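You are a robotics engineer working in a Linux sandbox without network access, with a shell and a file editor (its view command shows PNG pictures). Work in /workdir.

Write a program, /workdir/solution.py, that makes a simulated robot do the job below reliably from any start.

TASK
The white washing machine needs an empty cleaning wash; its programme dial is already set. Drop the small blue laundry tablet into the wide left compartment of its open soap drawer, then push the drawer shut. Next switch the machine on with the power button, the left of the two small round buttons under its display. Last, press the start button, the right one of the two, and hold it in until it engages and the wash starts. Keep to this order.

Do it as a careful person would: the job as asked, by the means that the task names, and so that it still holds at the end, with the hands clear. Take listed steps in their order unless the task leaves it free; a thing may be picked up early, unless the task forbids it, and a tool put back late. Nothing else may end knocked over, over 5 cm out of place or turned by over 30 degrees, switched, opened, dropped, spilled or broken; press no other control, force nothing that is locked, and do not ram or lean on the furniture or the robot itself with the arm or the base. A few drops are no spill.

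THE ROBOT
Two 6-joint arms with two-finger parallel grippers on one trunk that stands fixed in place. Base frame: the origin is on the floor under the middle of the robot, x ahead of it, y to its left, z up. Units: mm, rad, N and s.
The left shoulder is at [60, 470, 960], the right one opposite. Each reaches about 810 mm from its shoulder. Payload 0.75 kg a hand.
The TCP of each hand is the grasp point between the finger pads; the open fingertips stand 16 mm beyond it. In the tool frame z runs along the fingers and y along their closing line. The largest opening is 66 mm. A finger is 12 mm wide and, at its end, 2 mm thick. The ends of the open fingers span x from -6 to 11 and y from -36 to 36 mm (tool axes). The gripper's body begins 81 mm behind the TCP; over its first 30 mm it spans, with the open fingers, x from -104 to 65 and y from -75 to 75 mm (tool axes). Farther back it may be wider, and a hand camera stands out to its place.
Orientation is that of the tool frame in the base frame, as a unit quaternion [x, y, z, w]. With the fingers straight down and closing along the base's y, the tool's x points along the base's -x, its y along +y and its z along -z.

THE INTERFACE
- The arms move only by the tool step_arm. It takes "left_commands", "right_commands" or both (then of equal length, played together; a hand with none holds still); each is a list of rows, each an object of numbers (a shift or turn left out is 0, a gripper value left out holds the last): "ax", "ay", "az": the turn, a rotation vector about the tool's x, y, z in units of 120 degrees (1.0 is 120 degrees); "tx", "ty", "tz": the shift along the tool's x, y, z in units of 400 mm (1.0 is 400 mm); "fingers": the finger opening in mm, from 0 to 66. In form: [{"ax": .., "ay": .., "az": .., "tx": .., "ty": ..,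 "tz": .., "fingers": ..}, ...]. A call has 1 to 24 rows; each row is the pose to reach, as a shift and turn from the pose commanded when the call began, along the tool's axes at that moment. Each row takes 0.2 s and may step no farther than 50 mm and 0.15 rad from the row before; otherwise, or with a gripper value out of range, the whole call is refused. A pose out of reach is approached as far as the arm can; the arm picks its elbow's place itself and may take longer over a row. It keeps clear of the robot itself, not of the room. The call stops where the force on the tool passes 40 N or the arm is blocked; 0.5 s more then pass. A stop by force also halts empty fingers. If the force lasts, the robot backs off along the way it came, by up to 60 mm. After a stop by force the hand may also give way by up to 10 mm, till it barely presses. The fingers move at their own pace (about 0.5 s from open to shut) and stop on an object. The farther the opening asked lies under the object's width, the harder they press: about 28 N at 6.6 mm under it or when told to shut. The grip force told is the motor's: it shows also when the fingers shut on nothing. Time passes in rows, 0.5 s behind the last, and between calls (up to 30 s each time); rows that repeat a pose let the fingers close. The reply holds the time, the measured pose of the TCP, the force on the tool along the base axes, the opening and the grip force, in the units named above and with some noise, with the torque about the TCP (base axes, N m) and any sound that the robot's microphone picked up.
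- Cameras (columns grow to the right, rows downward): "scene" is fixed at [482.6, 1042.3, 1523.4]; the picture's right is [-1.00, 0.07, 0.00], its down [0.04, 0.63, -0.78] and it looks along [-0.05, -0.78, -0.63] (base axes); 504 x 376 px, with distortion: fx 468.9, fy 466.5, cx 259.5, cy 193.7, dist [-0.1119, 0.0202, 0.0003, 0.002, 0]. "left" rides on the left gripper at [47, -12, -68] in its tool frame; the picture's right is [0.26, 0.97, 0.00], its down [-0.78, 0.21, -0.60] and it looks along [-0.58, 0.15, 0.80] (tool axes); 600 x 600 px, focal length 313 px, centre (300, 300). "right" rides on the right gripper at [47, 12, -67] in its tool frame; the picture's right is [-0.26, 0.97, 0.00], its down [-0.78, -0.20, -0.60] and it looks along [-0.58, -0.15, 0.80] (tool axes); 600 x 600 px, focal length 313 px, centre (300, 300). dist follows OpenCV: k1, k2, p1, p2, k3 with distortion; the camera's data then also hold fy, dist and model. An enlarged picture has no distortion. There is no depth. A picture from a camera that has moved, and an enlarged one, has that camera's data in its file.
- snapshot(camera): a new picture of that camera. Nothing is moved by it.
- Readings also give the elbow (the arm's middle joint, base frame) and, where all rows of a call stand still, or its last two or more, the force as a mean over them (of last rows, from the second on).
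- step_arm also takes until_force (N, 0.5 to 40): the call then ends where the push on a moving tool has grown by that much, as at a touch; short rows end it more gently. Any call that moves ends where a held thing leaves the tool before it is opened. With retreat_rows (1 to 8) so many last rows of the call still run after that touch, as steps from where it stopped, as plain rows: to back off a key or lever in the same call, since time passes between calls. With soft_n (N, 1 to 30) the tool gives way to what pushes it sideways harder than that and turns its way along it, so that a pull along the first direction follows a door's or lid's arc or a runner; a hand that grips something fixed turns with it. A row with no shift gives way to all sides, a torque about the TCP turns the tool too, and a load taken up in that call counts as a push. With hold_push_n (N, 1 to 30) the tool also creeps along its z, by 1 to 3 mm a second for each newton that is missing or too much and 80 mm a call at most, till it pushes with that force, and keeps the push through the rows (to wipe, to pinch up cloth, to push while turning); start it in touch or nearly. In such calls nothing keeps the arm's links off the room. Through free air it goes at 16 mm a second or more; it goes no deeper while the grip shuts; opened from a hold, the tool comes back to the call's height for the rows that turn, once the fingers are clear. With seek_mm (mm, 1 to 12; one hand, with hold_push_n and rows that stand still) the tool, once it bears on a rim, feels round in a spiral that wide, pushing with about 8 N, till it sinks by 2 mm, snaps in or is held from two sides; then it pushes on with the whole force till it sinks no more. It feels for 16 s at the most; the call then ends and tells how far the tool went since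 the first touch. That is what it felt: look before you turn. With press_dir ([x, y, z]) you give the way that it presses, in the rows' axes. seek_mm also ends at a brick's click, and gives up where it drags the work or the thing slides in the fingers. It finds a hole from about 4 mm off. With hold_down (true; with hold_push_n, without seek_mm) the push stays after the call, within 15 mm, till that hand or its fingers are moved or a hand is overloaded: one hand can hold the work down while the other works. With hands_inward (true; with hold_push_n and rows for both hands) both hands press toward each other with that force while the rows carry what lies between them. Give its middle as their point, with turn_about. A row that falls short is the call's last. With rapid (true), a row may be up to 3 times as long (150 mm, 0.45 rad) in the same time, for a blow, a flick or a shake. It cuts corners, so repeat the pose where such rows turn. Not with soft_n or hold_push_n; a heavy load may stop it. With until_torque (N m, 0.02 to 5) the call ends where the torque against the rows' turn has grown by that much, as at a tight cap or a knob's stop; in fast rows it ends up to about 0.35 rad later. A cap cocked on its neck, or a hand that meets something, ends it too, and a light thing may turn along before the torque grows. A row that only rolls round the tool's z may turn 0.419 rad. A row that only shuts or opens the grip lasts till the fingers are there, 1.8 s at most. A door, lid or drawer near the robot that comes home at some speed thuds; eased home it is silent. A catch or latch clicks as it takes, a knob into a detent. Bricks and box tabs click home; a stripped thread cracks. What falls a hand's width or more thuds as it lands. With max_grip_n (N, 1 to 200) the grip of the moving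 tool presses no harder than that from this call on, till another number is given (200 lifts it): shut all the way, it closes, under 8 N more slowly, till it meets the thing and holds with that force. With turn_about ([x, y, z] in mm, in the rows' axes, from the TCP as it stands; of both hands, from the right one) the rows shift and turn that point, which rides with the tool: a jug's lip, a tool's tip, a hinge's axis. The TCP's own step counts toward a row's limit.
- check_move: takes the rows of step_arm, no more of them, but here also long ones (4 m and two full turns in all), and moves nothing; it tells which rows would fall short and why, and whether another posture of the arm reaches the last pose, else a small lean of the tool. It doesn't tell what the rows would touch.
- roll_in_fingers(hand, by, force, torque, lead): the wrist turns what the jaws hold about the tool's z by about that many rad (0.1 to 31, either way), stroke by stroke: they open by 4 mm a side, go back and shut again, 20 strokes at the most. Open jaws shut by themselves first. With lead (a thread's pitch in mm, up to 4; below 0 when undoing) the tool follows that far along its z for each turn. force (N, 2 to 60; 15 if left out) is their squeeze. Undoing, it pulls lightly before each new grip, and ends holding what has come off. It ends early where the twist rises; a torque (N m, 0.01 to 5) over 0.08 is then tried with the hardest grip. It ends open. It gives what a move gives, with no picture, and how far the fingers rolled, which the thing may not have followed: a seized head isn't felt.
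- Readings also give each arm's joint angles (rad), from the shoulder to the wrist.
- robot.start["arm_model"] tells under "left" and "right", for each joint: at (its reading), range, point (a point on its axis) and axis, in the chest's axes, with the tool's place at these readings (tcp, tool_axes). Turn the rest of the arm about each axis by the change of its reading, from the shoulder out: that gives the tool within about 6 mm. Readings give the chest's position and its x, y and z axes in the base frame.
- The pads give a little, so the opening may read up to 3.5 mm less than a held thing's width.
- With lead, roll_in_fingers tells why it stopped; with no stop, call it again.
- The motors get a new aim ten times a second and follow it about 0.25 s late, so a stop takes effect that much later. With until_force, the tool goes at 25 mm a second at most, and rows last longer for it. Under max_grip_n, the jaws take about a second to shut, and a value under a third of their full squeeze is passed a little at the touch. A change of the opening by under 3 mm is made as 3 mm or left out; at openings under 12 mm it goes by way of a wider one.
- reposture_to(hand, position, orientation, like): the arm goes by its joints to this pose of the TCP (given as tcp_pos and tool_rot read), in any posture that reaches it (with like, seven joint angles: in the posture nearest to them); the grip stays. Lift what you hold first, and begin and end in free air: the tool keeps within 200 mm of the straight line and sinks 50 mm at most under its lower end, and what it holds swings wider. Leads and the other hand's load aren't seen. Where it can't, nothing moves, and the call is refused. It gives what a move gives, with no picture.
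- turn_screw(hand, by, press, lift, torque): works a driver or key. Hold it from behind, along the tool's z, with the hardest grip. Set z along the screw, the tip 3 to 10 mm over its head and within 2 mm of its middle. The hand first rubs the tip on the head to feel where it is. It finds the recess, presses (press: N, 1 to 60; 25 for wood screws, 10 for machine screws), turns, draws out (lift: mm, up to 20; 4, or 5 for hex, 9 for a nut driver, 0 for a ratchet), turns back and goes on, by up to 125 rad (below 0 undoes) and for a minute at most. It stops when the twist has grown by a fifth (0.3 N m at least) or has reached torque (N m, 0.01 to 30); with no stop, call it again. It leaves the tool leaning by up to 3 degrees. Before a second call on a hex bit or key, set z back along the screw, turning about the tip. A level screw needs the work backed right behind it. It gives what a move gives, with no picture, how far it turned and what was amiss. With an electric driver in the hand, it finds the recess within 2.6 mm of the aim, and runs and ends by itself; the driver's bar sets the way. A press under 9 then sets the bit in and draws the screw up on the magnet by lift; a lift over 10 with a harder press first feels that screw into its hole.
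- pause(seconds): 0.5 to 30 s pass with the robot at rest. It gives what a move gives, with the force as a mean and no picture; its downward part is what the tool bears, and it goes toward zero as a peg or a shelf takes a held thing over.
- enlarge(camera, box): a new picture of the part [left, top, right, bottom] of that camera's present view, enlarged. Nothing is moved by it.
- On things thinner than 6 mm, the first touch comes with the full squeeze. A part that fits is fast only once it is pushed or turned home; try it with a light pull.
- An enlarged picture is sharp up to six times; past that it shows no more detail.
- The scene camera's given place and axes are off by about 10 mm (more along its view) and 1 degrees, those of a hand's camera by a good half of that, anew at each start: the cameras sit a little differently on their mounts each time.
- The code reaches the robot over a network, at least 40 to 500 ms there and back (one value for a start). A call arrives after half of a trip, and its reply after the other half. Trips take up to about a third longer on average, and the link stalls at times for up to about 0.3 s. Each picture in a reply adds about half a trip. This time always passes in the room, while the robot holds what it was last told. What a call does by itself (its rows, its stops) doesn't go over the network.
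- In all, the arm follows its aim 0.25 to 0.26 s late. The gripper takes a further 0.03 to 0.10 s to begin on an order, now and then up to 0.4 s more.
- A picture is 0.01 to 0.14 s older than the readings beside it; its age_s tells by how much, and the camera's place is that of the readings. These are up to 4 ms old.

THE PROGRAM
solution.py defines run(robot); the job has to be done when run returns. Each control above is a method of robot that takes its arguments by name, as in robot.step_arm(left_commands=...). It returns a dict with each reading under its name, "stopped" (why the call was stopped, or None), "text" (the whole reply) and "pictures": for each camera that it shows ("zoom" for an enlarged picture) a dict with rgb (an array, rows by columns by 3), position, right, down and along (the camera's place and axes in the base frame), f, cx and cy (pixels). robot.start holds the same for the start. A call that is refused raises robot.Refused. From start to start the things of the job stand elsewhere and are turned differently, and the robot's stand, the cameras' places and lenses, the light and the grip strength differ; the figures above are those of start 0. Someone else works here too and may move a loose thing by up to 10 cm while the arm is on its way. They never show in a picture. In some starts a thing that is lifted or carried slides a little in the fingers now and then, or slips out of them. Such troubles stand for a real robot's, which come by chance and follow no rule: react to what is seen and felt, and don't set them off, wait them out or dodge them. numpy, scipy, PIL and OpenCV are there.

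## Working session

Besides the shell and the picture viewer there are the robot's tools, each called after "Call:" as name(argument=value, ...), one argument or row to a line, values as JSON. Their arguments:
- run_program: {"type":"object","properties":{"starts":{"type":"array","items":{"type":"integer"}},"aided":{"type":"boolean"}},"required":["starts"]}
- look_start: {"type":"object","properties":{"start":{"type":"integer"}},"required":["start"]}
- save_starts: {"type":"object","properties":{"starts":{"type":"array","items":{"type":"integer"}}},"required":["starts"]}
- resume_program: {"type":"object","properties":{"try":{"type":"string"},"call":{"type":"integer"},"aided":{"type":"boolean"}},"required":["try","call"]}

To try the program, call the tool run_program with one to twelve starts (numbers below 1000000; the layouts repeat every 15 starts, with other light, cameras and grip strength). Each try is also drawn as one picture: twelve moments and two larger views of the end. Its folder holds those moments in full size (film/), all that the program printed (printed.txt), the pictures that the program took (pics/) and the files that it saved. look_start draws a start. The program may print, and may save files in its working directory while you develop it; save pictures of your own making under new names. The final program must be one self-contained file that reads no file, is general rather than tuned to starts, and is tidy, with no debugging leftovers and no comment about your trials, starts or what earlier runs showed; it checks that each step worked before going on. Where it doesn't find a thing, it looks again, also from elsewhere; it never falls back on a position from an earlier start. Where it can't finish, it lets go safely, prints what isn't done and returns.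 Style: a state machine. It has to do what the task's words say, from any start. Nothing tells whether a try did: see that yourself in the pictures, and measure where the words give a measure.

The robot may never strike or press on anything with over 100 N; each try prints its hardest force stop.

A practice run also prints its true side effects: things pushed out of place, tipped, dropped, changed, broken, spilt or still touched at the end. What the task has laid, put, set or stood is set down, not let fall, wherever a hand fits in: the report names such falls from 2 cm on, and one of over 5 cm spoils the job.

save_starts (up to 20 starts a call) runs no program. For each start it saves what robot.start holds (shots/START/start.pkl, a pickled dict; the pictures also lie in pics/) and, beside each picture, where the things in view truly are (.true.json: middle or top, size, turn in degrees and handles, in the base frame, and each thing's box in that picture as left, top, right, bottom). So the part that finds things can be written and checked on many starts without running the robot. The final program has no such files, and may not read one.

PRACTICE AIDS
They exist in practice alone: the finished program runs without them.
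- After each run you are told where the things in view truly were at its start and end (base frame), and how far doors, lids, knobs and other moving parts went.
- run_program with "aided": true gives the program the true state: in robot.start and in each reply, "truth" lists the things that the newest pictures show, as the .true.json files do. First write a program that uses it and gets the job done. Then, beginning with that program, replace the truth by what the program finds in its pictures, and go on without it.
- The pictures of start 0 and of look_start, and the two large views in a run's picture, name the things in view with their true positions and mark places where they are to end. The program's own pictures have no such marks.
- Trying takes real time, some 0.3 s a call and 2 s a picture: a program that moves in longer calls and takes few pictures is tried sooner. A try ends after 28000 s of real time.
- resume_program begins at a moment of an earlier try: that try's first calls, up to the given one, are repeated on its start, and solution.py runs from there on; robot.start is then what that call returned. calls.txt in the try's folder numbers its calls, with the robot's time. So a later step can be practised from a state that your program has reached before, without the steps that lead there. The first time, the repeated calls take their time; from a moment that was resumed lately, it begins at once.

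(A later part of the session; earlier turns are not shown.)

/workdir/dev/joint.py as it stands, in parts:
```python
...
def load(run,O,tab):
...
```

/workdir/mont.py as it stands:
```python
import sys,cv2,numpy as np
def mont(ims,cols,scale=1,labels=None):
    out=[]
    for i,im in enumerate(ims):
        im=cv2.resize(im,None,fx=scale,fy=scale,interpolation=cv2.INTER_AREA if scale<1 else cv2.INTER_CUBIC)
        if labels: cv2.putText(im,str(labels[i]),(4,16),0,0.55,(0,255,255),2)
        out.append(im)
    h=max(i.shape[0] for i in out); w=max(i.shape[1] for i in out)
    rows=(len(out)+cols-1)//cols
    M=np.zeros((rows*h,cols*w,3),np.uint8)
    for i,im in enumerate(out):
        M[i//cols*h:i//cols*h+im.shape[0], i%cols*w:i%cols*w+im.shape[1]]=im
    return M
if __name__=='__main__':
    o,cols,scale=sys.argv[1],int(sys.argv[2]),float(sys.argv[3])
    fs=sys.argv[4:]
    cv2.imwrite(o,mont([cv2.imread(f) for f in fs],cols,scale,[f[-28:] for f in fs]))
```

Call:
run_program(
  starts=[1801,23405,45006,67513,90015,120032,234513,345004,456007,567008,678009,789011],
)

```text
start 1801: the program ran to its end; ended at 158 s after 92 calls; force stops 1, the hardest at 40 N; side effects: none; picture: runs/018_start1801/film.png
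truly, at the start (base frame, mm): laundry tablet middle [671.0, 189.0, 865.0], turned 102.0 degrees; washer soap drawer middle [537.0, 206.0, 770.0], slid to 180.0 (shut 0.0, open 200.0); washer power button middle [634.0, -130.0, 760.0], slid to -0.0 (shut 0.0, open 2.0); washer start button middle [634.0, -235.0, 760.0], slid to -0.0 (shut 0.0, open 2.0); dryer program dial middle [606.0, 645.0, 776.0], turned to 0.0 degrees (shut 0.0, open 315.0); washer program dial middle [626.0, 25.0, 776.0], turned to 45.0 degrees (shut 0.0, open 315.0)
truly, at the end (base frame, mm): washer soap drawer middle [717.0, 206.0, 770.0], slid to -0.0 (shut 0.0, open 200.0); washer power button middle [634.0, -130.0, 760.0], slid to -0.0 (shut 0.0, open 2.0); washer start button middle [634.0, -235.0, 760.0], slid to -0.0 (shut 0.0, open 2.0); utility room door lever middle [545.0, -535.0, 950.0], turned to -0.0 degrees (shut 0.0, open 40.0); washer program dial middle [626.0, 25.0, 776.0], turned to 45.0 degrees (shut 0.0, open 315.0); painter rag middle [857.0, -81.0, 851.0], its own corners [[697.0, 24.0, 851.0], [748.0, -231.0, 852.0], [1007.0, -183.0, 851.0], [956.0, 72.0, 852.0]], 100% lying open
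truly, parts that move: washer soap drawer slides from 0 (shut) to 200 (open) mm: 180 at the start, -0 to 180 on the way, -0 at the end; washer power button slides from 0 (shut) to 2 (open) mm: -0 at the start, -0 to 2 on the way, -0 at the end; washer start button slides from 0 (shut) to 2 (open) mm: -0 at the start, -0 to 2 on the way, -0 at the end; dryer program dial turns from 0 (shut) to 315 (open) degrees: 0 at the start, 0 to 0 on the way, 0 at the end; washer program dial turns from 0 (shut) to 315 (open) degrees: 45 at the start, 45 to 45 on the way, 45 at the end; utility room door lever turns from 0 (shut) to 40 (open) degrees: -0 at the start, -0 to -0 on the way, -0 at the end; dryer start button slides from 0 (shut) to 2 (open) mm: -0 at the start, -0 to -0 on the way, -0 at the end; washer door turns from 0 (shut) to 130 (open) degrees: 0 at the start, 0 to 0 on the way, 0 at the end
The tablet is in the drawer, the drawer is shut and the wash is running.

start 23405: the program ran to its end; ended at 163 s after 90 calls; force stops 0; side effects: none; picture: runs/018_start23405/film.png
truly, at the start (base frame, mm): laundry tablet middle [662.0, 123.0, 865.0], turned 144.0 degrees; washer soap drawer middle [487.0, 206.0, 770.0], slid to 180.0 (shut 0.0, open 200.0); washer power button middle [584.0, -130.0, 760.0], slid to -0.0 (shut 0.0, open 2.0); washer start button middle [584.0, -235.0, 760.0], slid to -0.0 (shut 0.0, open 2.0); dryer program dial middle [556.0, 645.0, 776.0], turned to 0.0 degrees (shut 0.0, open 315.0); dryer water tank middle [638.0, 828.0, 768.0], slid to 0.0 (shut 0.0, open 200.0); dryer power button middle [564.0, 490.0, 760.0], slid to -0.0 (shut 0.0, open 2.0)
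truly, at the end (base frame, mm): washer soap drawer middle [667.0, 206.0, 770.0], slid to -0.0 (shut 0.0, open 200.0); utility room door lever middle [495.0, -535.0, 950.0], turned to -0.0 degrees (shut 0.0, open 40.0); washer program dial middle [576.0, 25.0, 776.0], turned to 45.0 degrees (shut 0.0, open 315.0); painter rag middle [807.0, -81.0, 851.0], its own corners [[647.0, 24.0, 851.0], [698.0, -231.0, 852.0], [957.0, -183.0, 851.0], [906.0, 72.0, 852.0]], 100% lying open; dryer power button middle [564.0, 490.0, 760.0], slid to -0.0 (shut 0.0, open 2.0); dryer start button middle [564.0, 385.0, 760.0], slid to -0.0 (shut 0.0, open 2.0)
truly, parts that move: washer soap drawer slides from 0 (shut) to 200 (open) mm: 180 at the start, -0 to 180 on the way, -0 at the end; washer power button slides from 0 (shut) to 2 (open) mm: -0 at the start, -0 to 2 on the way, -0 at the end; washer start button slides from 0 (shut) to 2 (open) mm: -0 at the start, -0 to 2 on the way, -0 at the end; dryer program dial turns from 0 (shut) to 315 (open) degrees: 0 at the start, 0 to 0 on the way, 0 at the end; dryer water tank slides from 0 (shut) to 200 (open) mm: 0 at the start, 0 to 0 on the way, 0 at the end; dryer power button slides from 0 (shut) to 2 (open) mm: -0 at the start, -0 to -0 on the way, -0 at the end; utility room door lever turns from 0 (shut) to 40 (open) degrees: -0 at the start, -0 to -0 on the way, -0 at the end; washer program dial turns from 0 (shut) to 315 (open) degrees: 45 at the start, 45 to 45 on the way, 45 at the end
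The tablet is in the drawer, the drawer is shut and the wash is running.

start 45006: the program ran to its end; ended at 142 s after 93 calls; force stops 0; side effects: none; picture: runs/018_start45006/film.png
truly, at the start (base frame, mm): laundry tablet middle [633.0, 131.0, 865.0], turned -38.0 degrees; washer soap drawer middle [487.0, 155.0, 770.0], slid to 180.0 (shut 0.0, open 200.0); washer power button middle [584.0, -180.0, 760.0], slid to -0.0 (shut 0.0, open 2.0); washer start button middle [584.0, -285.0, 760.0], slid to -0.0 (shut 0.0, open 2.0); dryer program dial middle [556.0, 595.0, 776.0], turned to 0.0 degrees (shut 0.0, open 315.0); washer program dial middle [576.0, -25.0, 776.0], turned to 45.0 degrees (shut 0.0, open 315.0); dryer water tank middle [638.0, 778.0, 768.0], slid to 0.0 (shut 0.0, open 200.0); utility room door lever middle [495.0, -585.0, 950.0], turned to -0.0 degrees (shut 0.0, open 40.0); shop towel middle [737.0, 728.0, 853.0], its own corners [[615.0, 853.0, 853.0], [610.0, 615.0, 854.0], [852.0, 608.0, 853.0], [856.0, 847.0, 853.0]], 100% lying open; dryer power button middle [564.0, 440.0, 760.0], slid to -0.0 (shut 0.0, open 2.0)
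truly, at the end (base frame, mm): washer soap drawer middle [667.0, 155.0, 770.0], slid to 0.0 (shut 0.0, open 200.0); utility room door lever middle [495.0, -585.0, 950.0], turned to -0.0 degrees (shut 0.0, open 40.0); washer program dial middle [576.0, -25.0, 776.0], turned to 45.0 degrees (shut 0.0, open 315.0); dryer power button middle [564.0, 440.0, 760.0], slid to -0.0 (shut 0.0, open 2.0); painter rag middle [807.0, -131.0, 851.0], its own corners [[647.0, -26.0, 851.0], [698.0, -281.0, 852.0], [957.0, -233.0, 851.0], [906.0, 22.0, 852.0]], 100% lying open
truly, parts that move: washer soap drawer slides from 0 (shut) to 200 (open) mm: 180 at the start, 0 to 180 on the way, 0 at the end; washer power button slides from 0 (shut) to 2 (open) mm: -0 at the start, -0 to 2 on the way, -0 at the end; washer start button slides from 0 (shut) to 2 (open) mm: -0 at the start, -0 to 2 on the way, -0 at the end; dryer program dial turns from 0 (shut) to 315 (open) degrees: 0 at the start, 0 to 0 on the way, 0 at the end; washer program dial turns from 0 (shut) to 315 (open) degrees: 45 at the start, 45 to 45 on the way, 45 at the end; dryer water tank slides from 0 (shut) to 200 (open) mm: 0 at the start, 0 to 0 on the way, 0 at the end; utility room door lever turns from 0 (shut) to 40 (open) degrees: -0 at the start, -0 to -0 on the way, -0 at the end; dryer power button slides from 0 (shut) to 2 (open) mm: -0 at the start, -0 to -0 on the way, -0 at the end
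The tablet is in the drawer, the drawer is shut and the wash is running.

start 67513: the program ran to its end; ended at 135 s after 90 calls; force stops 0; side effects: none; picture: runs/018_start67513/film.png
truly, at the start (base frame, mm): laundry tablet middle [631.0, 142.0, 865.0], turned 88.0 degrees; washer soap drawer middle [487.0, 206.0, 770.0], slid to 180.0 (shut 0.0, open 200.0); washer power button middle [584.0, -130.0, 760.0], slid to -0.0 (shut 0.0, open 2.0); washer start button middle [584.0, -235.0, 760.0], slid to -0.0 (shut 0.0, open 2.0); dryer program dial middle [556.0, 645.0, 776.0], turned to 0.0 degrees (shut 0.0, open 315.0); washer program dial middle [576.0, 25.0, 776.0], turned to 45.0 degrees (shut 0.0, open 315.0); utility room door lever middle [495.0, -535.0, 950.0], turned to -0.0 degrees (shut 0.0, open 40.0); dryer water tank middle [638.0, 828.0, 768.0], slid to 0.0 (shut 0.0, open 200.0)
truly, at the end (base frame, mm): washer soap drawer middle [667.0, 206.0, 770.0], slid to -0.0 (shut 0.0, open 200.0); utility room door lever middle [495.0, -535.0, 950.0], turned to -0.0 degrees (shut 0.0, open 40.0); washer program dial middle [576.0, 25.0, 776.0], turned to 45.0 degrees (shut 0.0, open 315.0); painter rag middle [807.0, -81.0, 851.0], its own corners [[647.0, 24.0, 851.0], [698.0, -231.0, 852.0], [957.0, -183.0, 851.0], [906.0, 72.0, 852.0]], 100% lying open; dryer power button middle [564.0, 490.0, 760.0], slid to -0.0 (shut 0.0, open 2.0); dryer start button middle [564.0, 385.0, 760.0], slid to -0.0 (shut 0.0, open 2.0)
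truly, parts that move: washer soap drawer slides from 0 (shut) to 200 (open) mm: 180 at the start, -0 to 180 on the way, -0 at the end; washer power button slides from 0 (shut) to 2 (open) mm: -0 at the start, -0 to 2 on the way, -0 at the end; washer start button slides from 0 (shut) to 2 (open) mm: -0 at the start, -0 to 2 on the way, -0 at the end; dryer program dial turns from 0 (shut) to 315 (open) degrees: 0 at the start, 0 to 0 on the way, 0 at the end; washer program dial turns from 0 (shut) to 315 (open) degrees: 45 at the start, 45 to 45 on the way, 45 at the end; utility room door lever turns from 0 (shut) to 40 (open) degrees: -0 at the start, -0 to -0 on the way, -0 at the end; dryer water tank slides from 0 (shut) to 200 (open) mm: 0 at the start, 0 to 0 on the way, 0 at the end; dryer start button slides from 0 (shut) to 2 (open) mm: -0 at the start, -0 to -0 on the way, -0 at the end
The tablet is in the drawer, the drawer is shut and the wash is running.

start 90015: the program ran to its end; ended at 142 s after 88 calls; force stops 1, the hardest at 40 N; side effects: none; picture: runs/018_start90015/film.png
truly, at the start (base frame, mm): laundry tablet middle [679.0, 210.0, 865.0], turned -157.0 degrees; washer soap drawer inside top [560.0, 299.0, 741.0], turned -90.0 degrees; washer soap drawer middle [537.0, 255.0, 770.0], slid to 180.0 (shut 0.0, open 200.0); washer power button middle [634.0, -80.0, 760.0], slid to -0.0 (shut 0.0, open 2.0); washer start button middle [634.0, -185.0, 760.0], slid to -0.0 (shut 0.0, open 2.0); washer program dial middle [626.0, 75.0, 776.0], turned to 45.0 degrees (shut 0.0, open 315.0); dryer start button middle [614.0, 435.0, 760.0], slid to -0.0 (shut 0.0, open 2.0)
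truly, at the end (base frame, mm): washer soap drawer middle [717.0, 255.0, 770.0], slid to -0.0 (shut 0.0, open 200.0); utility room door lever middle [545.0, -485.0, 950.0], turned to -0.0 degrees (shut 0.0, open 40.0); washer program dial middle [626.0, 75.0, 776.0], turned to 45.0 degrees (shut 0.0, open 315.0); painter rag middle [857.0, -31.0, 851.0], its own corners [[698.0, 74.0, 851.0], [748.0, -181.0, 852.0], [1007.0, -133.0, 851.0], [956.0, 122.0, 852.0]], 100% lying open; dryer start button middle [614.0, 435.0, 760.0], slid to -0.0 (shut 0.0, open 2.0)
truly, parts that move: washer soap drawer slides from 0 (shut) to 200 (open) mm: 180 at the start, -0 to 180 on the way, -0 at the end; washer power button slides from 0 (shut) to 2 (open) mm: -0 at the start, -0 to 2 on the way, -0 at the end; washer start button slides from 0 (shut) to 2 (open) mm: -0 at the start, -0 to 2 on the way, -0 at the end; washer program dial turns from 0 (shut) to 315 (open) degrees: 45 at the start, 45 to 45 on the way, 45 at the end; dryer start button slides from 0 (shut) to 2 (open) mm: -0 at the start, -0 to -0 on the way, -0 at the end; utility room door lever turns from 0 (shut) to 40 (open) degrees: -0 at the start, -0 to -0 on the way, -0 at the end; dryer program dial turns from 0 (shut) to 315 (open) degrees: 0 at the start, 0 to 0 on the way, 0 at the end; washer door turns from 0 (shut) to 130 (open) degrees: 0 at the start, 0 to 0 on the way, 0 at the end
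The tablet is in the drawer, the drawer is shut and the wash is running.

start 120032: the program ran to its end; ended at 157 s after 90 calls; force stops 1, the hardest at 40 N; side effects: none; picture: runs/018_start120032/film.png
truly, at the start (base frame, mm): laundry tablet middle [623.0, 62.0, 865.0], turned -109.0 degrees; washer soap drawer inside top [510.0, 249.0, 741.0], turned -90.0 degrees; washer soap drawer middle [487.0, 206.0, 770.0], slid to 180.0 (shut 0.0, open 200.0); washer power button middle [584.0, -130.0, 760.0], slid to -0.0 (shut 0.0, open 2.0); washer start button middle [584.0, -235.0, 760.0], slid to -0.0 (shut 0.0, open 2.0); washer program dial middle [576.0, 25.0, 776.0], turned to 45.0 degrees (shut 0.0, open 315.0); utility room door lever middle [495.0, -535.0, 950.0], turned to -0.0 degrees (shut 0.0, open 40.0); dryer start button middle [564.0, 385.0, 760.0], slid to -0.0 (shut 0.0, open 2.0)
truly, at the end (base frame, mm): washer soap drawer middle [667.0, 206.0, 770.0], slid to 0.0 (shut 0.0, open 200.0); utility room door lever middle [495.0, -535.0, 950.0], turned to -0.0 degrees (shut 0.0, open 40.0); washer program dial middle [576.0, 25.0, 776.0], turned to 45.0 degrees (shut 0.0, open 315.0); dryer power button middle [564.0, 490.0, 760.0], slid to -0.0 (shut 0.0, open 2.0); painter rag middle [807.0, -81.0, 851.0], its own corners [[647.0, 24.0, 851.0], [698.0, -231.0, 852.0], [957.0, -183.0, 851.0], [906.0, 72.0, 852.0]], 100% lying open
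truly, parts that move: washer soap drawer slides from 0 (shut) to 200 (open) mm: 180 at the start, 0 to 180 on the way, 0 at the end; washer power button slides from 0 (shut) to 2 (open) mm: -0 at the start, -0 to 2 on the way, -0 at the end; washer start button slides from 0 (shut) to 2 (open) mm: -0 at the start, -0 to 2 on the way, -0 at the end; washer program dial turns from 0 (shut) to 315 (open) degrees: 45 at the start, 45 to 45 on the way, 45 at the end; utility room door lever turns from 0 (shut) to 40 (open) degrees: -0 at the start, -0 to -0 on the way, -0 at the end; dryer start button slides from 0 (shut) to 2 (open) mm: -0 at the start, -0 to -0 on the way, -0 at the end; dryer program dial turns from 0 (shut) to 315 (open) degrees: 0 at the start, 0 to 0 on the way, 0 at the end; washer door turns from 0 (shut) to 130 (open) degrees: 0 at the start, 0 to 0 on the way, 0 at the end
The tablet is in the drawer, the drawer is shut and the wash is running.

start 234513: the program ran to its end; ended at 146 s after 93 calls; force stops 1, the hardest at 40 N; side effects: none; picture: runs/018_start234513/film.png
truly, at the start (base frame, mm): laundry tablet middle [623.0, 9.0, 865.0], turned 155.0 degrees; washer soap drawer inside top [510.0, 199.0, 741.0], turned -90.0 degrees; washer soap drawer middle [487.0, 155.0, 770.0], slid to 180.0 (shut 0.0, open 200.0); washer power button middle [584.0, -180.0, 760.0], slid to -0.0 (shut 0.0, open 2.0); washer start button middle [584.0, -285.0, 760.0], slid to -0.0 (shut 0.0, open 2.0); washer program dial middle [576.0, -25.0, 776.0], turned to 45.0 degrees (shut 0.0, open 315.0); dryer start button middle [564.0, 335.0, 760.0], slid to -0.0 (shut 0.0, open 2.0)
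truly, at the end (base frame, mm): washer soap drawer middle [667.0, 155.0, 770.0], slid to -0.0 (shut 0.0, open 200.0); washer start button middle [584.0, -285.0, 760.0], slid to -0.0 (shut 0.0, open 2.0); washer program dial middle [576.0, -25.0, 776.0], turned to 45.0 degrees (shut 0.0, open 315.0); utility room door lever middle [495.0, -585.0, 950.0], turned to -0.0 degrees (shut 0.0, open 40.0); painter rag middle [807.0, -131.0, 851.0], its own corners [[647.0, -26.0, 851.0], [698.0, -281.0, 852.0], [957.0, -233.0, 851.0], [906.0, 22.0, 852.0]], 100% lying open; dryer start button middle [564.0, 335.0, 760.0], slid to -0.0 (shut 0.0, open 2.0)
truly, parts that move: washer soap drawer slides from 0 (shut) to 200 (open) mm: 180 at the start, -0 to 180 on the way, -0 at the end; washer power button slides from 0 (shut) to 2 (open) mm: -0 at the start, -0 to 2 on the way, -0 at the end; washer start button slides from 0 (shut) to 2 (open) mm: -0 at the start, -0 to 2 on the way, -0 at the end; washer program dial turns from 0 (shut) to 315 (open) degrees: 45 at the start, 45 to 45 on the way, 45 at the end; dryer start button slides from 0 (shut) to 2 (open) mm: -0 at the start, -0 to -0 on the way, -0 at the end; utility room door lever turns from 0 (shut) to 40 (open) degrees: -0 at the start, -0 to -0 on the way, -0 at the end; dryer program dial turns from 0 (shut) to 315 (open) degrees: 0 at the start, 0 to 0 on the way, 0 at the end; washer door turns from 0 (shut) to 130 (open) degrees: 0 at the start, 0 to 0 on the way, 0 at the end
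The tablet is in the drawer, the drawer is shut and the wash is running.

start 345004: the program ran to its end; ended at 146 s after 94 calls; force stops 1, the hardest at 40 N; side effects: none; picture: runs/018_start345004/film.png
truly, at the start (base frame, mm): laundry tablet middle [661.0, 68.0, 865.0], turned -25.0 degrees; washer soap drawer inside top [560.0, 249.0, 741.0], turned -90.0 degrees; washer soap drawer middle [537.0, 206.0, 770.0], slid to 180.0 (shut 0.0, open 200.0); washer power button middle [634.0, -130.0, 760.0], slid to -0.0 (shut 0.0, open 2.0); washer start button middle [634.0, -235.0, 760.0], slid to -0.0 (shut 0.0, open 2.0); washer program dial middle [626.0, 25.0, 776.0], turned to 45.0 degrees (shut 0.0, open 315.0)
truly, at the end (base frame, mm): washer soap drawer middle [717.0, 206.0, 770.0], slid to -0.0 (shut 0.0, open 200.0); washer power button middle [634.0, -130.0, 760.0], slid to -0.0 (shut 0.0, open 2.0); washer start button middle [634.0, -235.0, 760.0], slid to -0.0 (shut 0.0, open 2.0); utility room door lever middle [545.0, -535.0, 950.0], turned to -0.0 degrees (shut 0.0, open 40.0); washer program dial middle [626.0, 25.0, 776.0], turned to 45.0 degrees (shut 0.0, open 315.0); painter rag middle [857.0, -81.0, 851.0], its own corners [[697.0, 24.0, 851.0], [748.0, -231.0, 852.0], [1007.0, -183.0, 851.0], [956.0, 72.0, 852.0]], 100% lying open
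truly, parts that move: washer soap drawer slides from 0 (shut) to 200 (open) mm: 180 at the start, -0 to 180 on the way, -0 at the end; washer power button slides from 0 (shut) to 2 (open) mm: -0 at the start, -0 to 2 on the way, -0 at the end; washer start button slides from 0 (shut) to 2 (open) mm: -0 at the start, -0 to 2 on the way, -0 at the end; washer program dial turns from 0 (shut) to 315 (open) degrees: 45 at the start, 45 to 45 on the way, 45 at the end; utility room door lever turns from 0 (shut) to 40 (open) degrees: -0 at the start, -0 to -0 on the way, -0 at the end; dryer start button slides from 0 (shut) to 2 (open) mm: -0 at the start, -0 to -0 on the way, -0 at the end; dryer program dial turns from 0 (shut) to 315 (open) degrees: 0 at the start, 0 to 0 on the way, 0 at the end; washer door turns from 0 (shut) to 130 (open) degrees: 0 at the start, 0 to 0 on the way, 0 at the end
The tablet is in the drawer, the drawer is shut and the wash is running.

start 456007: the program ran to its end; ended at 147 s after 88 calls; force stops 1, the hardest at 40 N; side effects: none; picture: runs/018_start456007/film.png
truly, at the start (base frame, mm): laundry tablet middle [626.0, 22.0, 865.0], turned -68.0 degrees; washer soap drawer inside top [510.0, 249.0, 741.0], turned -90.0 degrees; washer soap drawer middle [487.0, 205.0, 770.0], slid to 180.0 (shut 0.0, open 200.0); washer power button middle [584.0, -130.0, 760.0], slid to -0.0 (shut 0.0, open 2.0); washer start button middle [584.0, -235.0, 760.0], slid to -0.0 (shut 0.0, open 2.0); washer program dial middle [576.0, 25.0, 776.0], turned to 45.0 degrees (shut 0.0, open 315.0)
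truly, at the end (base frame, mm): washer soap drawer middle [667.0, 205.0, 770.0], slid to 0.0 (shut 0.0, open 200.0); washer power button middle [584.0, -130.0, 760.0], slid to -0.0 (shut 0.0, open 2.0); washer start button middle [584.0, -235.0, 760.0], slid to -0.0 (shut 0.0, open 2.0); utility room door lever middle [495.0, -535.0, 950.0], turned to -0.0 degrees (shut 0.0, open 40.0); washer program dial middle [576.0, 25.0, 776.0], turned to 45.0 degrees (shut 0.0, open 315.0); painter rag middle [807.0, -81.0, 851.0], its own corners [[647.0, 24.0, 851.0], [698.0, -231.0, 852.0], [957.0, -183.0, 851.0], [906.0, 72.0, 852.0]], 100% lying open; dryer start button middle [564.0, 385.0, 760.0], slid to -0.0 (shut 0.0, open 2.0)
truly, parts that move: washer soap drawer slides from 0 (shut) to 200 (open) mm: 180 at the start, -0 to 180 on the way, 0 at the end; washer power button slides from 0 (shut) to 2 (open) mm: -0 at the start, -0 to 2 on the way, -0 at the end; washer start button slides from 0 (shut) to 2 (open) mm: -0 at the start, -0 to 2 on the way, -0 at the end; washer program dial turns from 0 (shut) to 315 (open) degrees: 45 at the start, 45 to 45 on the way, 45 at the end; dryer start button slides from 0 (shut) to 2 (open) mm: -0 at the start, -0 to -0 on the way, -0 at the end; dryer program dial turns from 0 (shut) to 315 (open) degrees: 0 at the start, 0 to 0 on the way, 0 at the end; washer door turns from 0 (shut) to 130 (open) degrees: 0 at the start, 0 to 0 on the way, 0 at the end; dryer power button slides from 0 (shut) to 2 (open) mm: -0 at the start, -0 to -0 on the way, -0 at the end
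The tablet is in the drawer, the drawer is shut and the wash is running.

start 567008: the program ran to its end; ended at 161 s after 98 calls; force stops 0; side effects: none; picture: runs/018_start567008/film.png
truly, at the start (base frame, mm): laundry tablet middle [614.0, 60.0, 865.0], turned 167.0 degrees; washer soap drawer middle [487.0, 155.0, 770.0], slid to 180.0 (shut 0.0, open 200.0); washer power button middle [584.0, -180.0, 760.0], slid to -0.0 (shut 0.0, open 2.0); washer start button middle [584.0, -285.0, 760.0], slid to -0.0 (shut 0.0, open 2.0); dryer program dial middle [556.0, 595.0, 776.0], turned to 0.0 degrees (shut 0.0, open 315.0); dryer water tank middle [638.0, 778.0, 768.0], slid to 0.0 (shut 0.0, open 200.0); shop towel middle [737.0, 728.0, 853.0], its own corners [[615.0, 853.0, 853.0], [610.0, 615.0, 854.0], [852.0, 608.0, 853.0], [856.0, 847.0, 853.0]], 100% lying open
truly, at the end (base frame, mm): washer soap drawer middle [667.0, 155.0, 770.0], slid to -0.0 (shut 0.0, open 200.0); washer power button middle [584.0, -180.0, 760.0], slid to -0.0 (shut 0.0, open 2.0); washer start button middle [584.0, -285.0, 760.0], slid to -0.0 (shut 0.0, open 2.0); utility room door lever middle [495.0, -585.0, 950.0], turned to -0.0 degrees (shut 0.0, open 40.0); washer program dial middle [576.0, -25.0, 776.0], turned to 45.0 degrees (shut 0.0, open 315.0); painter rag middle [807.0, -131.0, 851.0], its own corners [[647.0, -26.0, 851.0], [698.0, -281.0, 852.0], [957.0, -233.0, 851.0], [906.0, 22.0, 852.0]], 100% lying open; dryer program dial middle [556.0, 595.0, 776.0], turned to 0.0 degrees (shut 0.0, open 315.0)
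truly, parts that move: washer soap drawer slides from 0 (shut) to 200 (open) mm: 180 at the start, -0 to 180 on the way, -0 at the end; washer power button slides from 0 (shut) to 2 (open) mm: -0 at the start, -0 to 2 on the way, -0 at the end; washer start button slides from 0 (shut) to 2 (open) mm: -0 at the start, -0 to 2 on the way, -0 at the end; dryer program dial turns from 0 (shut) to 315 (open) degrees: 0 at the start, 0 to 0 on the way, 0 at the end; dryer water tank slides from 0 (shut) to 200 (open) mm: 0 at the start, 0 to 0 on the way, 0 at the end; utility room door lever turns from 0 (shut) to 40 (open) degrees: -0 at the start, -0 to -0 on the way, -0 at the end; washer program dial turns from 0 (shut) to 315 (open) degrees: 45 at the start, 45 to 45 on the way, 45 at the end; dryer start button slides from 0 (shut) to 2 (open) mm: -0 at the start, -0 to -0 on the way, -0 at the end
The tablet is in the drawer, the drawer is shut and the wash is running.

start 678009: the program ran to its end; ended at 163 s after 104 calls; force stops 1, the hardest at 40 N; side effects: none; picture: runs/018_start678009/film.png
truly, at the start (base frame, mm): laundry tablet middle [681.0, 162.0, 865.0], turned 35.0 degrees; washer soap drawer inside top [560.0, 299.0, 741.0], turned -90.0 degrees; washer soap drawer middle [537.0, 256.0, 770.0], slid to 180.0 (shut 0.0, open 200.0); washer power button middle [634.0, -80.0, 760.0], slid to -0.0 (shut 0.0, open 2.0); washer start button middle [634.0, -185.0, 760.0], slid to -0.0 (shut 0.0, open 2.0); utility room door lever middle [545.0, -485.0, 950.0], turned to -0.0 degrees (shut 0.0, open 40.0); washer program dial middle [626.0, 75.0, 776.0], turned to 45.0 degrees (shut 0.0, open 315.0)
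truly, at the end (base frame, mm): washer soap drawer middle [717.0, 256.0, 770.0], slid to -0.0 (shut 0.0, open 200.0); utility room door lever middle [545.0, -485.0, 950.0], turned to -0.0 degrees (shut 0.0, open 40.0); washer program dial middle [626.0, 75.0, 776.0], turned to 45.0 degrees (shut 0.0, open 315.0); painter rag middle [857.0, -31.0, 851.0], its own corners [[697.0, 74.0, 851.0], [748.0, -181.0, 852.0], [1007.0, -133.0, 851.0], [956.0, 122.0, 852.0]], 100% lying open; dryer start button middle [614.0, 435.0, 760.0], slid to -0.0 (shut 0.0, open 2.0)
truly, parts that move: washer soap drawer slides from 0 (shut) to 200 (open) mm: 180 at the start, -0 to 180 on the way, -0 at the end; washer power button slides from 0 (shut) to 2 (open) mm: -0 at the start, -0 to 2 on the way, -0 at the end; washer start button slides from 0 (shut) to 2 (open) mm: -0 at the start, -0 to 2 on the way, -0 at the end; utility room door lever turns from 0 (shut) to 40 (open) degrees: -0 at the start, -0 to -0 on the way, -0 at the end; washer program dial turns from 0 (shut) to 315 (open) degrees: 45 at the start, 45 to 45 on the way, 45 at the end; dryer start button slides from 0 (shut) to 2 (open) mm: -0 at the start, -0 to -0 on the way, -0 at the end; dryer program dial turns from 0 (shut) to 315 (open) degrees: 0 at the start, 0 to 0 on the way, 0 at the end; washer door turns from 0 (shut) to 130 (open) degrees: 0 at the start, 0 to 0 on the way, 0 at the end
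The tablet is in the drawer, the drawer is shut and the wash is running.

start 789011: the program ran to its end; ended at 139 s after 91 calls; force stops 0; side effects: none; picture: runs/018_start789011/film.png
truly, at the start (base frame, mm): laundry tablet middle [608.0, 138.0, 865.0], turned -71.0 degrees; washer soap drawer middle [487.0, 206.0, 770.0], slid to 180.0 (shut 0.0, open 200.0); washer power button middle [584.0, -130.0, 760.0], slid to -0.0 (shut 0.0, open 2.0); washer start button middle [584.0, -235.0, 760.0], slid to -0.0 (shut 0.0, open 2.0); dryer program dial middle [556.0, 645.0, 776.0], turned to 0.0 degrees (shut 0.0, open 315.0); washer program dial middle [576.0, 25.0, 776.0], turned to 45.0 degrees (shut 0.0, open 315.0); utility room door lever middle [495.0, -535.0, 950.0], turned to -0.0 degrees (shut 0.0, open 40.0)
truly, at the end (base frame, mm): washer soap drawer middle [667.0, 206.0, 770.0], slid to -0.0 (shut 0.0, open 200.0); washer power button middle [584.0, -130.0, 760.0], slid to -0.0 (shut 0.0, open 2.0); washer start button middle [584.0, -235.0, 760.0], slid to -0.0 (shut 0.0, open 2.0); utility room door lever middle [495.0, -535.0, 950.0], turned to -0.0 degrees (shut 0.0, open 40.0); washer program dial middle [576.0, 25.0, 776.0], turned to 45.0 degrees (shut 0.0, open 315.0); painter rag middle [807.0, -81.0, 851.0], its own corners [[647.0, 24.0, 851.0], [698.0, -231.0, 852.0], [957.0, -183.0, 851.0], [906.0, 72.0, 852.0]], 100% lying open; dryer program dial middle [556.0, 645.0, 776.0], turned to 0.0 degrees (shut 0.0, open 315.0)
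truly, parts that move: washer soap drawer slides from 0 (shut) to 200 (open) mm: 180 at the start, -0 to 180 on the way, -0 at the end; washer power button slides from 0 (shut) to 2 (open) mm: -0 at the start, -0 to 2 on the way, -0 at the end; washer start button slides from 0 (shut) to 2 (open) mm: -0 at the start, -0 to 2 on the way, -0 at the end; dryer program dial turns from 0 (shut) to 315 (open) degrees: 0 at the start, 0 to 0 on the way, 0 at the end; washer program dial turns from 0 (shut) to 315 (open) degrees: 45 at the start, 45 to 45 on the way, 45 at the end; utility room door lever turns from 0 (shut) to 40 (open) degrees: -0 at the start, -0 to -0 on the way, -0 at the end; washer door turns from 0 (shut) to 130 (open) degrees: 0 at the start, 0 to 0 on the way, 0 at the end; dryer start button slides from 0 (shut) to 2 (open) mm: -0 at the start, -0 to -0 on the way, -0 at the end
The tablet is in the drawer, the drawer is shut and the wash is running.
```

```bash
cd /workdir; for d in runs/018_*; do cmp -s solution.py $d/solution.py && echo -n "same " || echo -n "DIFF "; done; echo
cat > dev/verify.py <<'E'
import sys,glob,json,cv2,numpy as np
sys.path.insert(0,'/workdir')
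from mont import mont
R=sorted(glob.glob(f'/workdir/runs/{sys.argv[1]}*'),key=lambda p:int(p.split('start')[1]))
A=[];B=[];L=[];LB=[]
for r in R:
    s=r.split('start')[1]
    left=sorted(glob.glob(r+'/pics/*_left.json'))[1:]
    side=[p for p in left if json.load(open(p))['along'][1]<-0.4 and json.load(open(p))['along'][2]<-0.6]
    A.append(cv2.imread(side[-1][:-4]+'png')[:420]);L.append(s)
    right=sorted(glob.glob(r+'/pics/*_right.png'))[1:]
    print(s,len(left),len(side),len(right))
    for p in (right[-4],right[-1]):
        B.append(cv2.rotate(cv2.imread(p)[:300,60:540],cv2.ROTATE_180));LB.append(s)
cv2.imwrite('/workdir/tmp/v_drawer.png',mont(A,4,0.6,L))
cv2.imwrite('/workdir/tmp/v_display.png',mont(B,4,0.75,LB))
E
python3 dev/verify.py 018
```

```text
same same same same same same same same same same same same 
1801 8 2 8
23405 8 2 8
45006 8 2 8
67513 8 2 8
90015 8 2 8
120032 8 2 8
234513 8 2 8
345004 8 2 8
456007 8 2 8
567008 8 2 8
678009 8 2 8
789011 8 2 8
```

View /workdir/tmp/v_drawer.png

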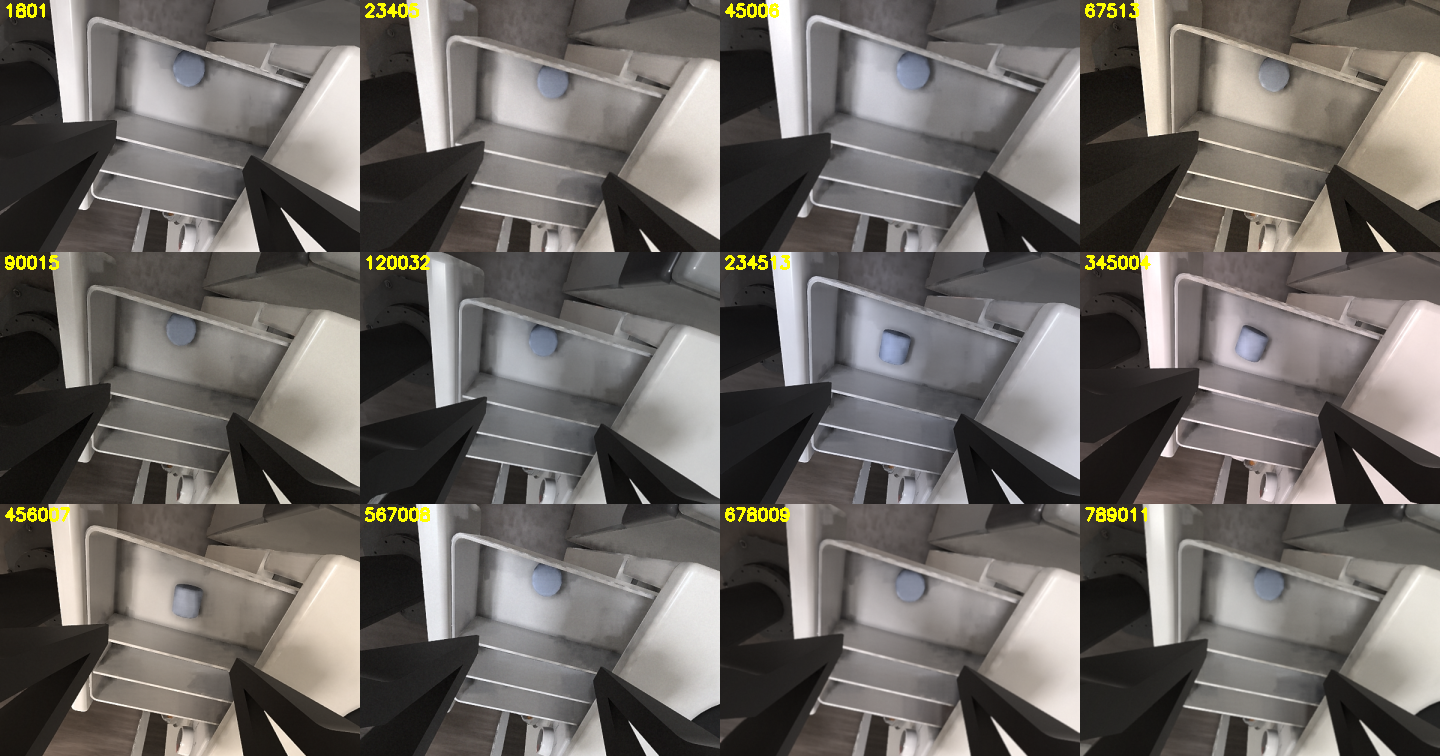

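View /workdir/tmp/v_display.png

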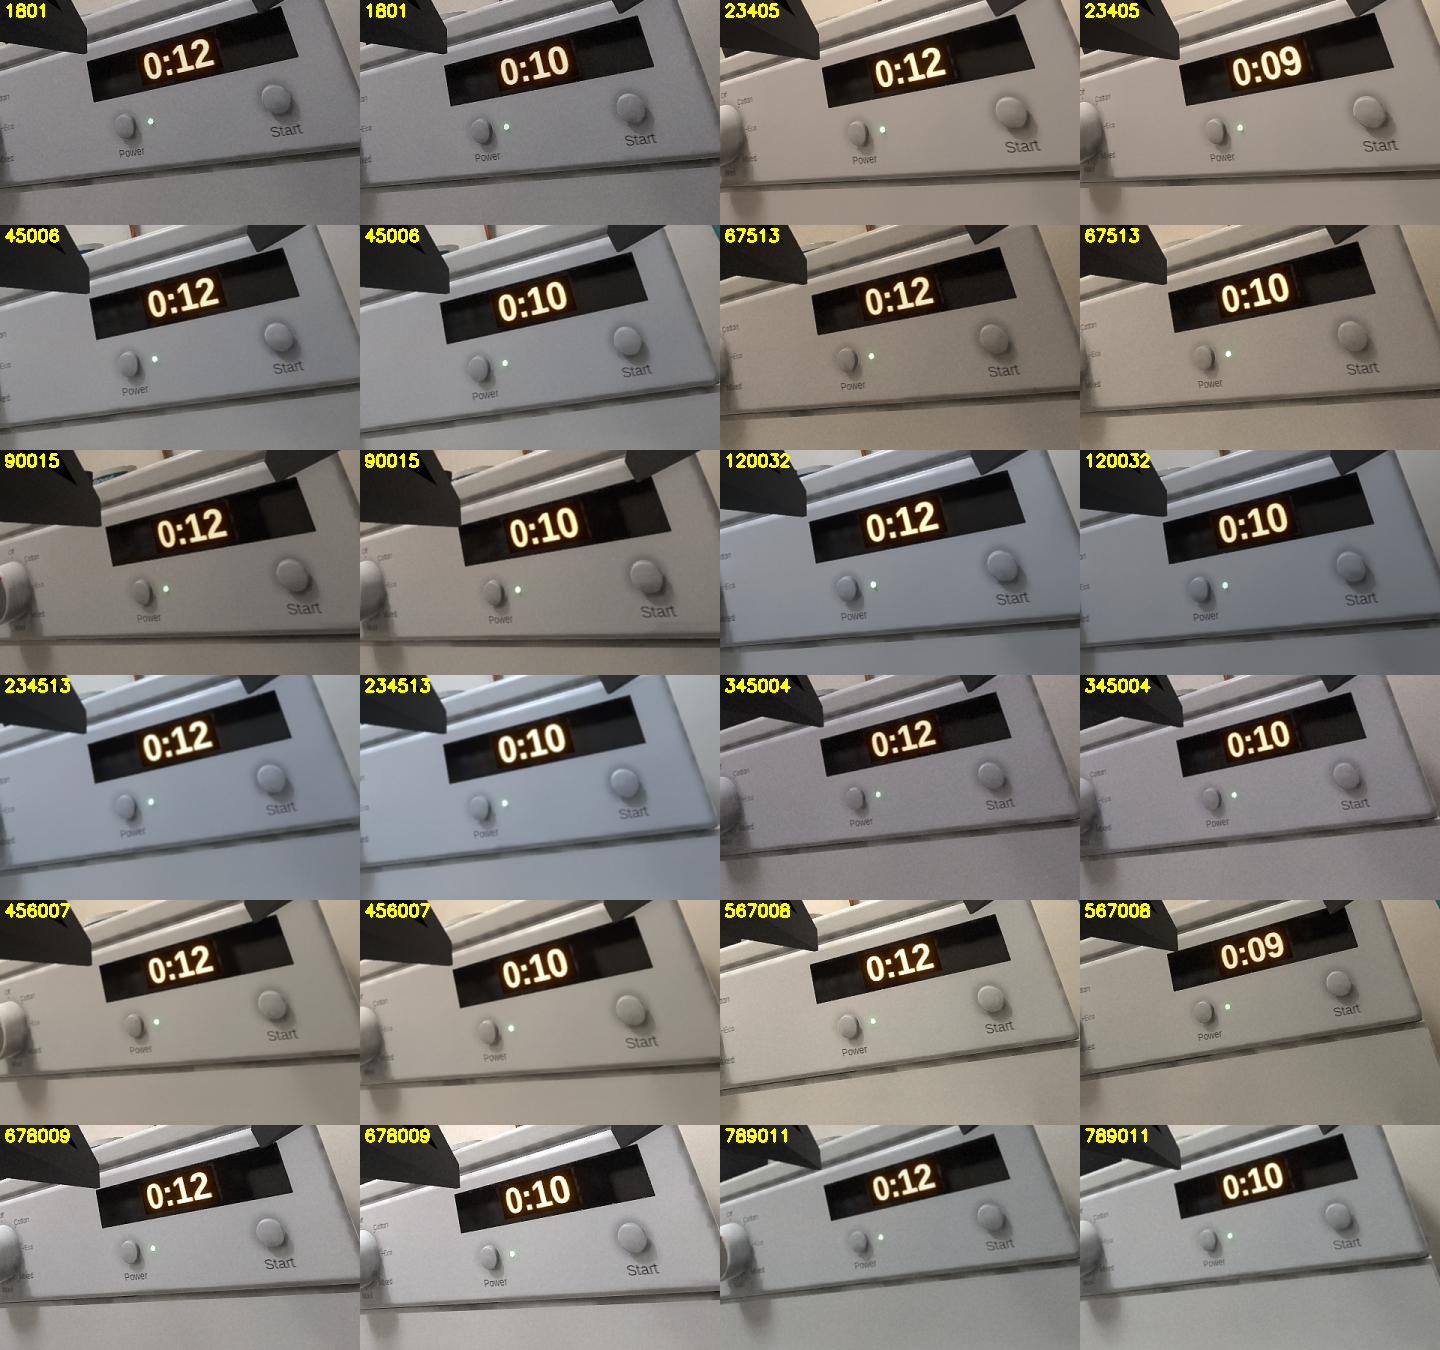

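View /workdir/runs/018_start678009/film.png

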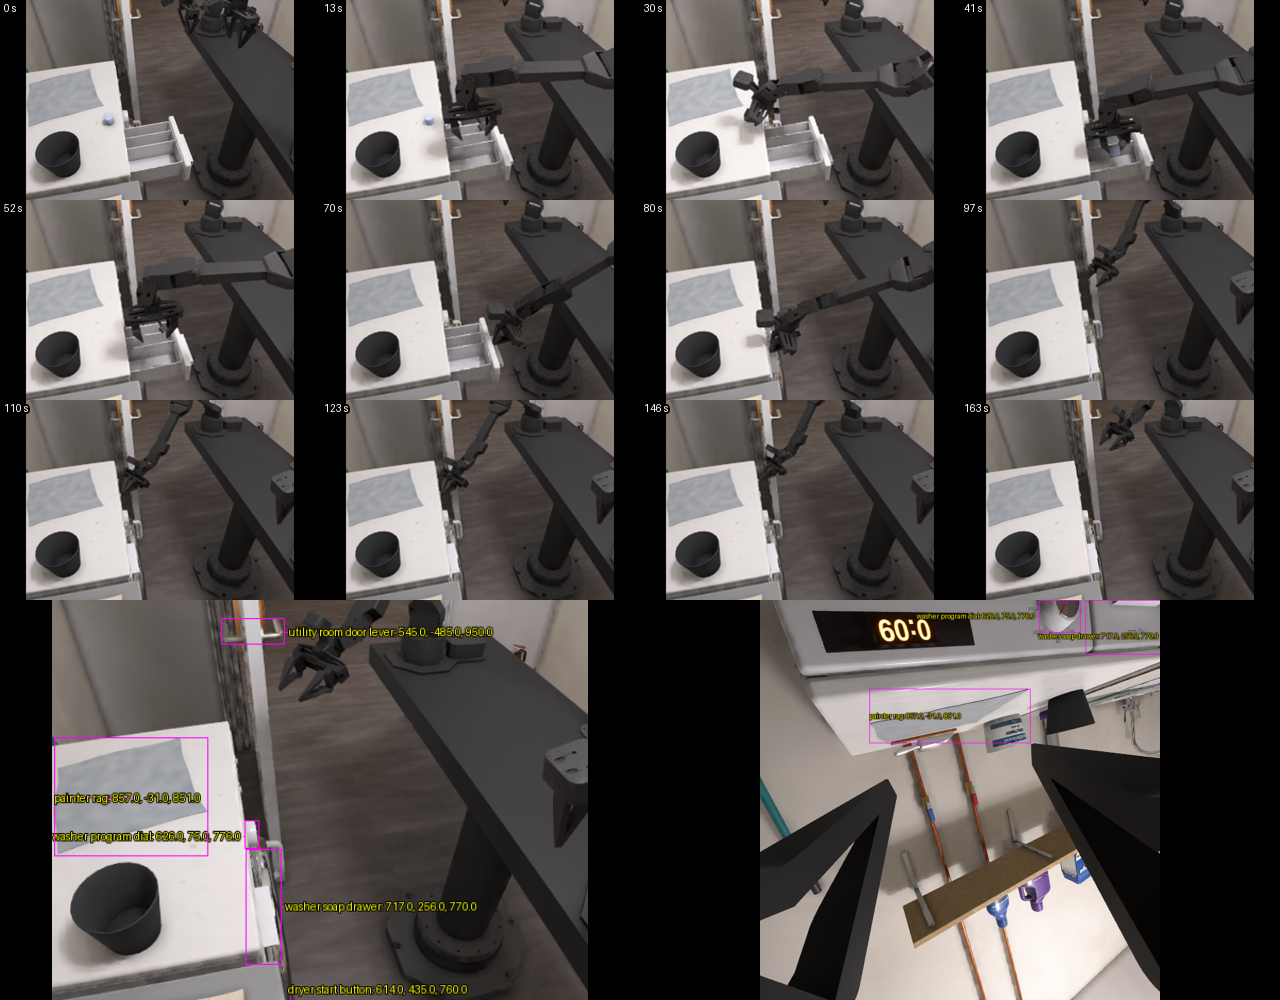

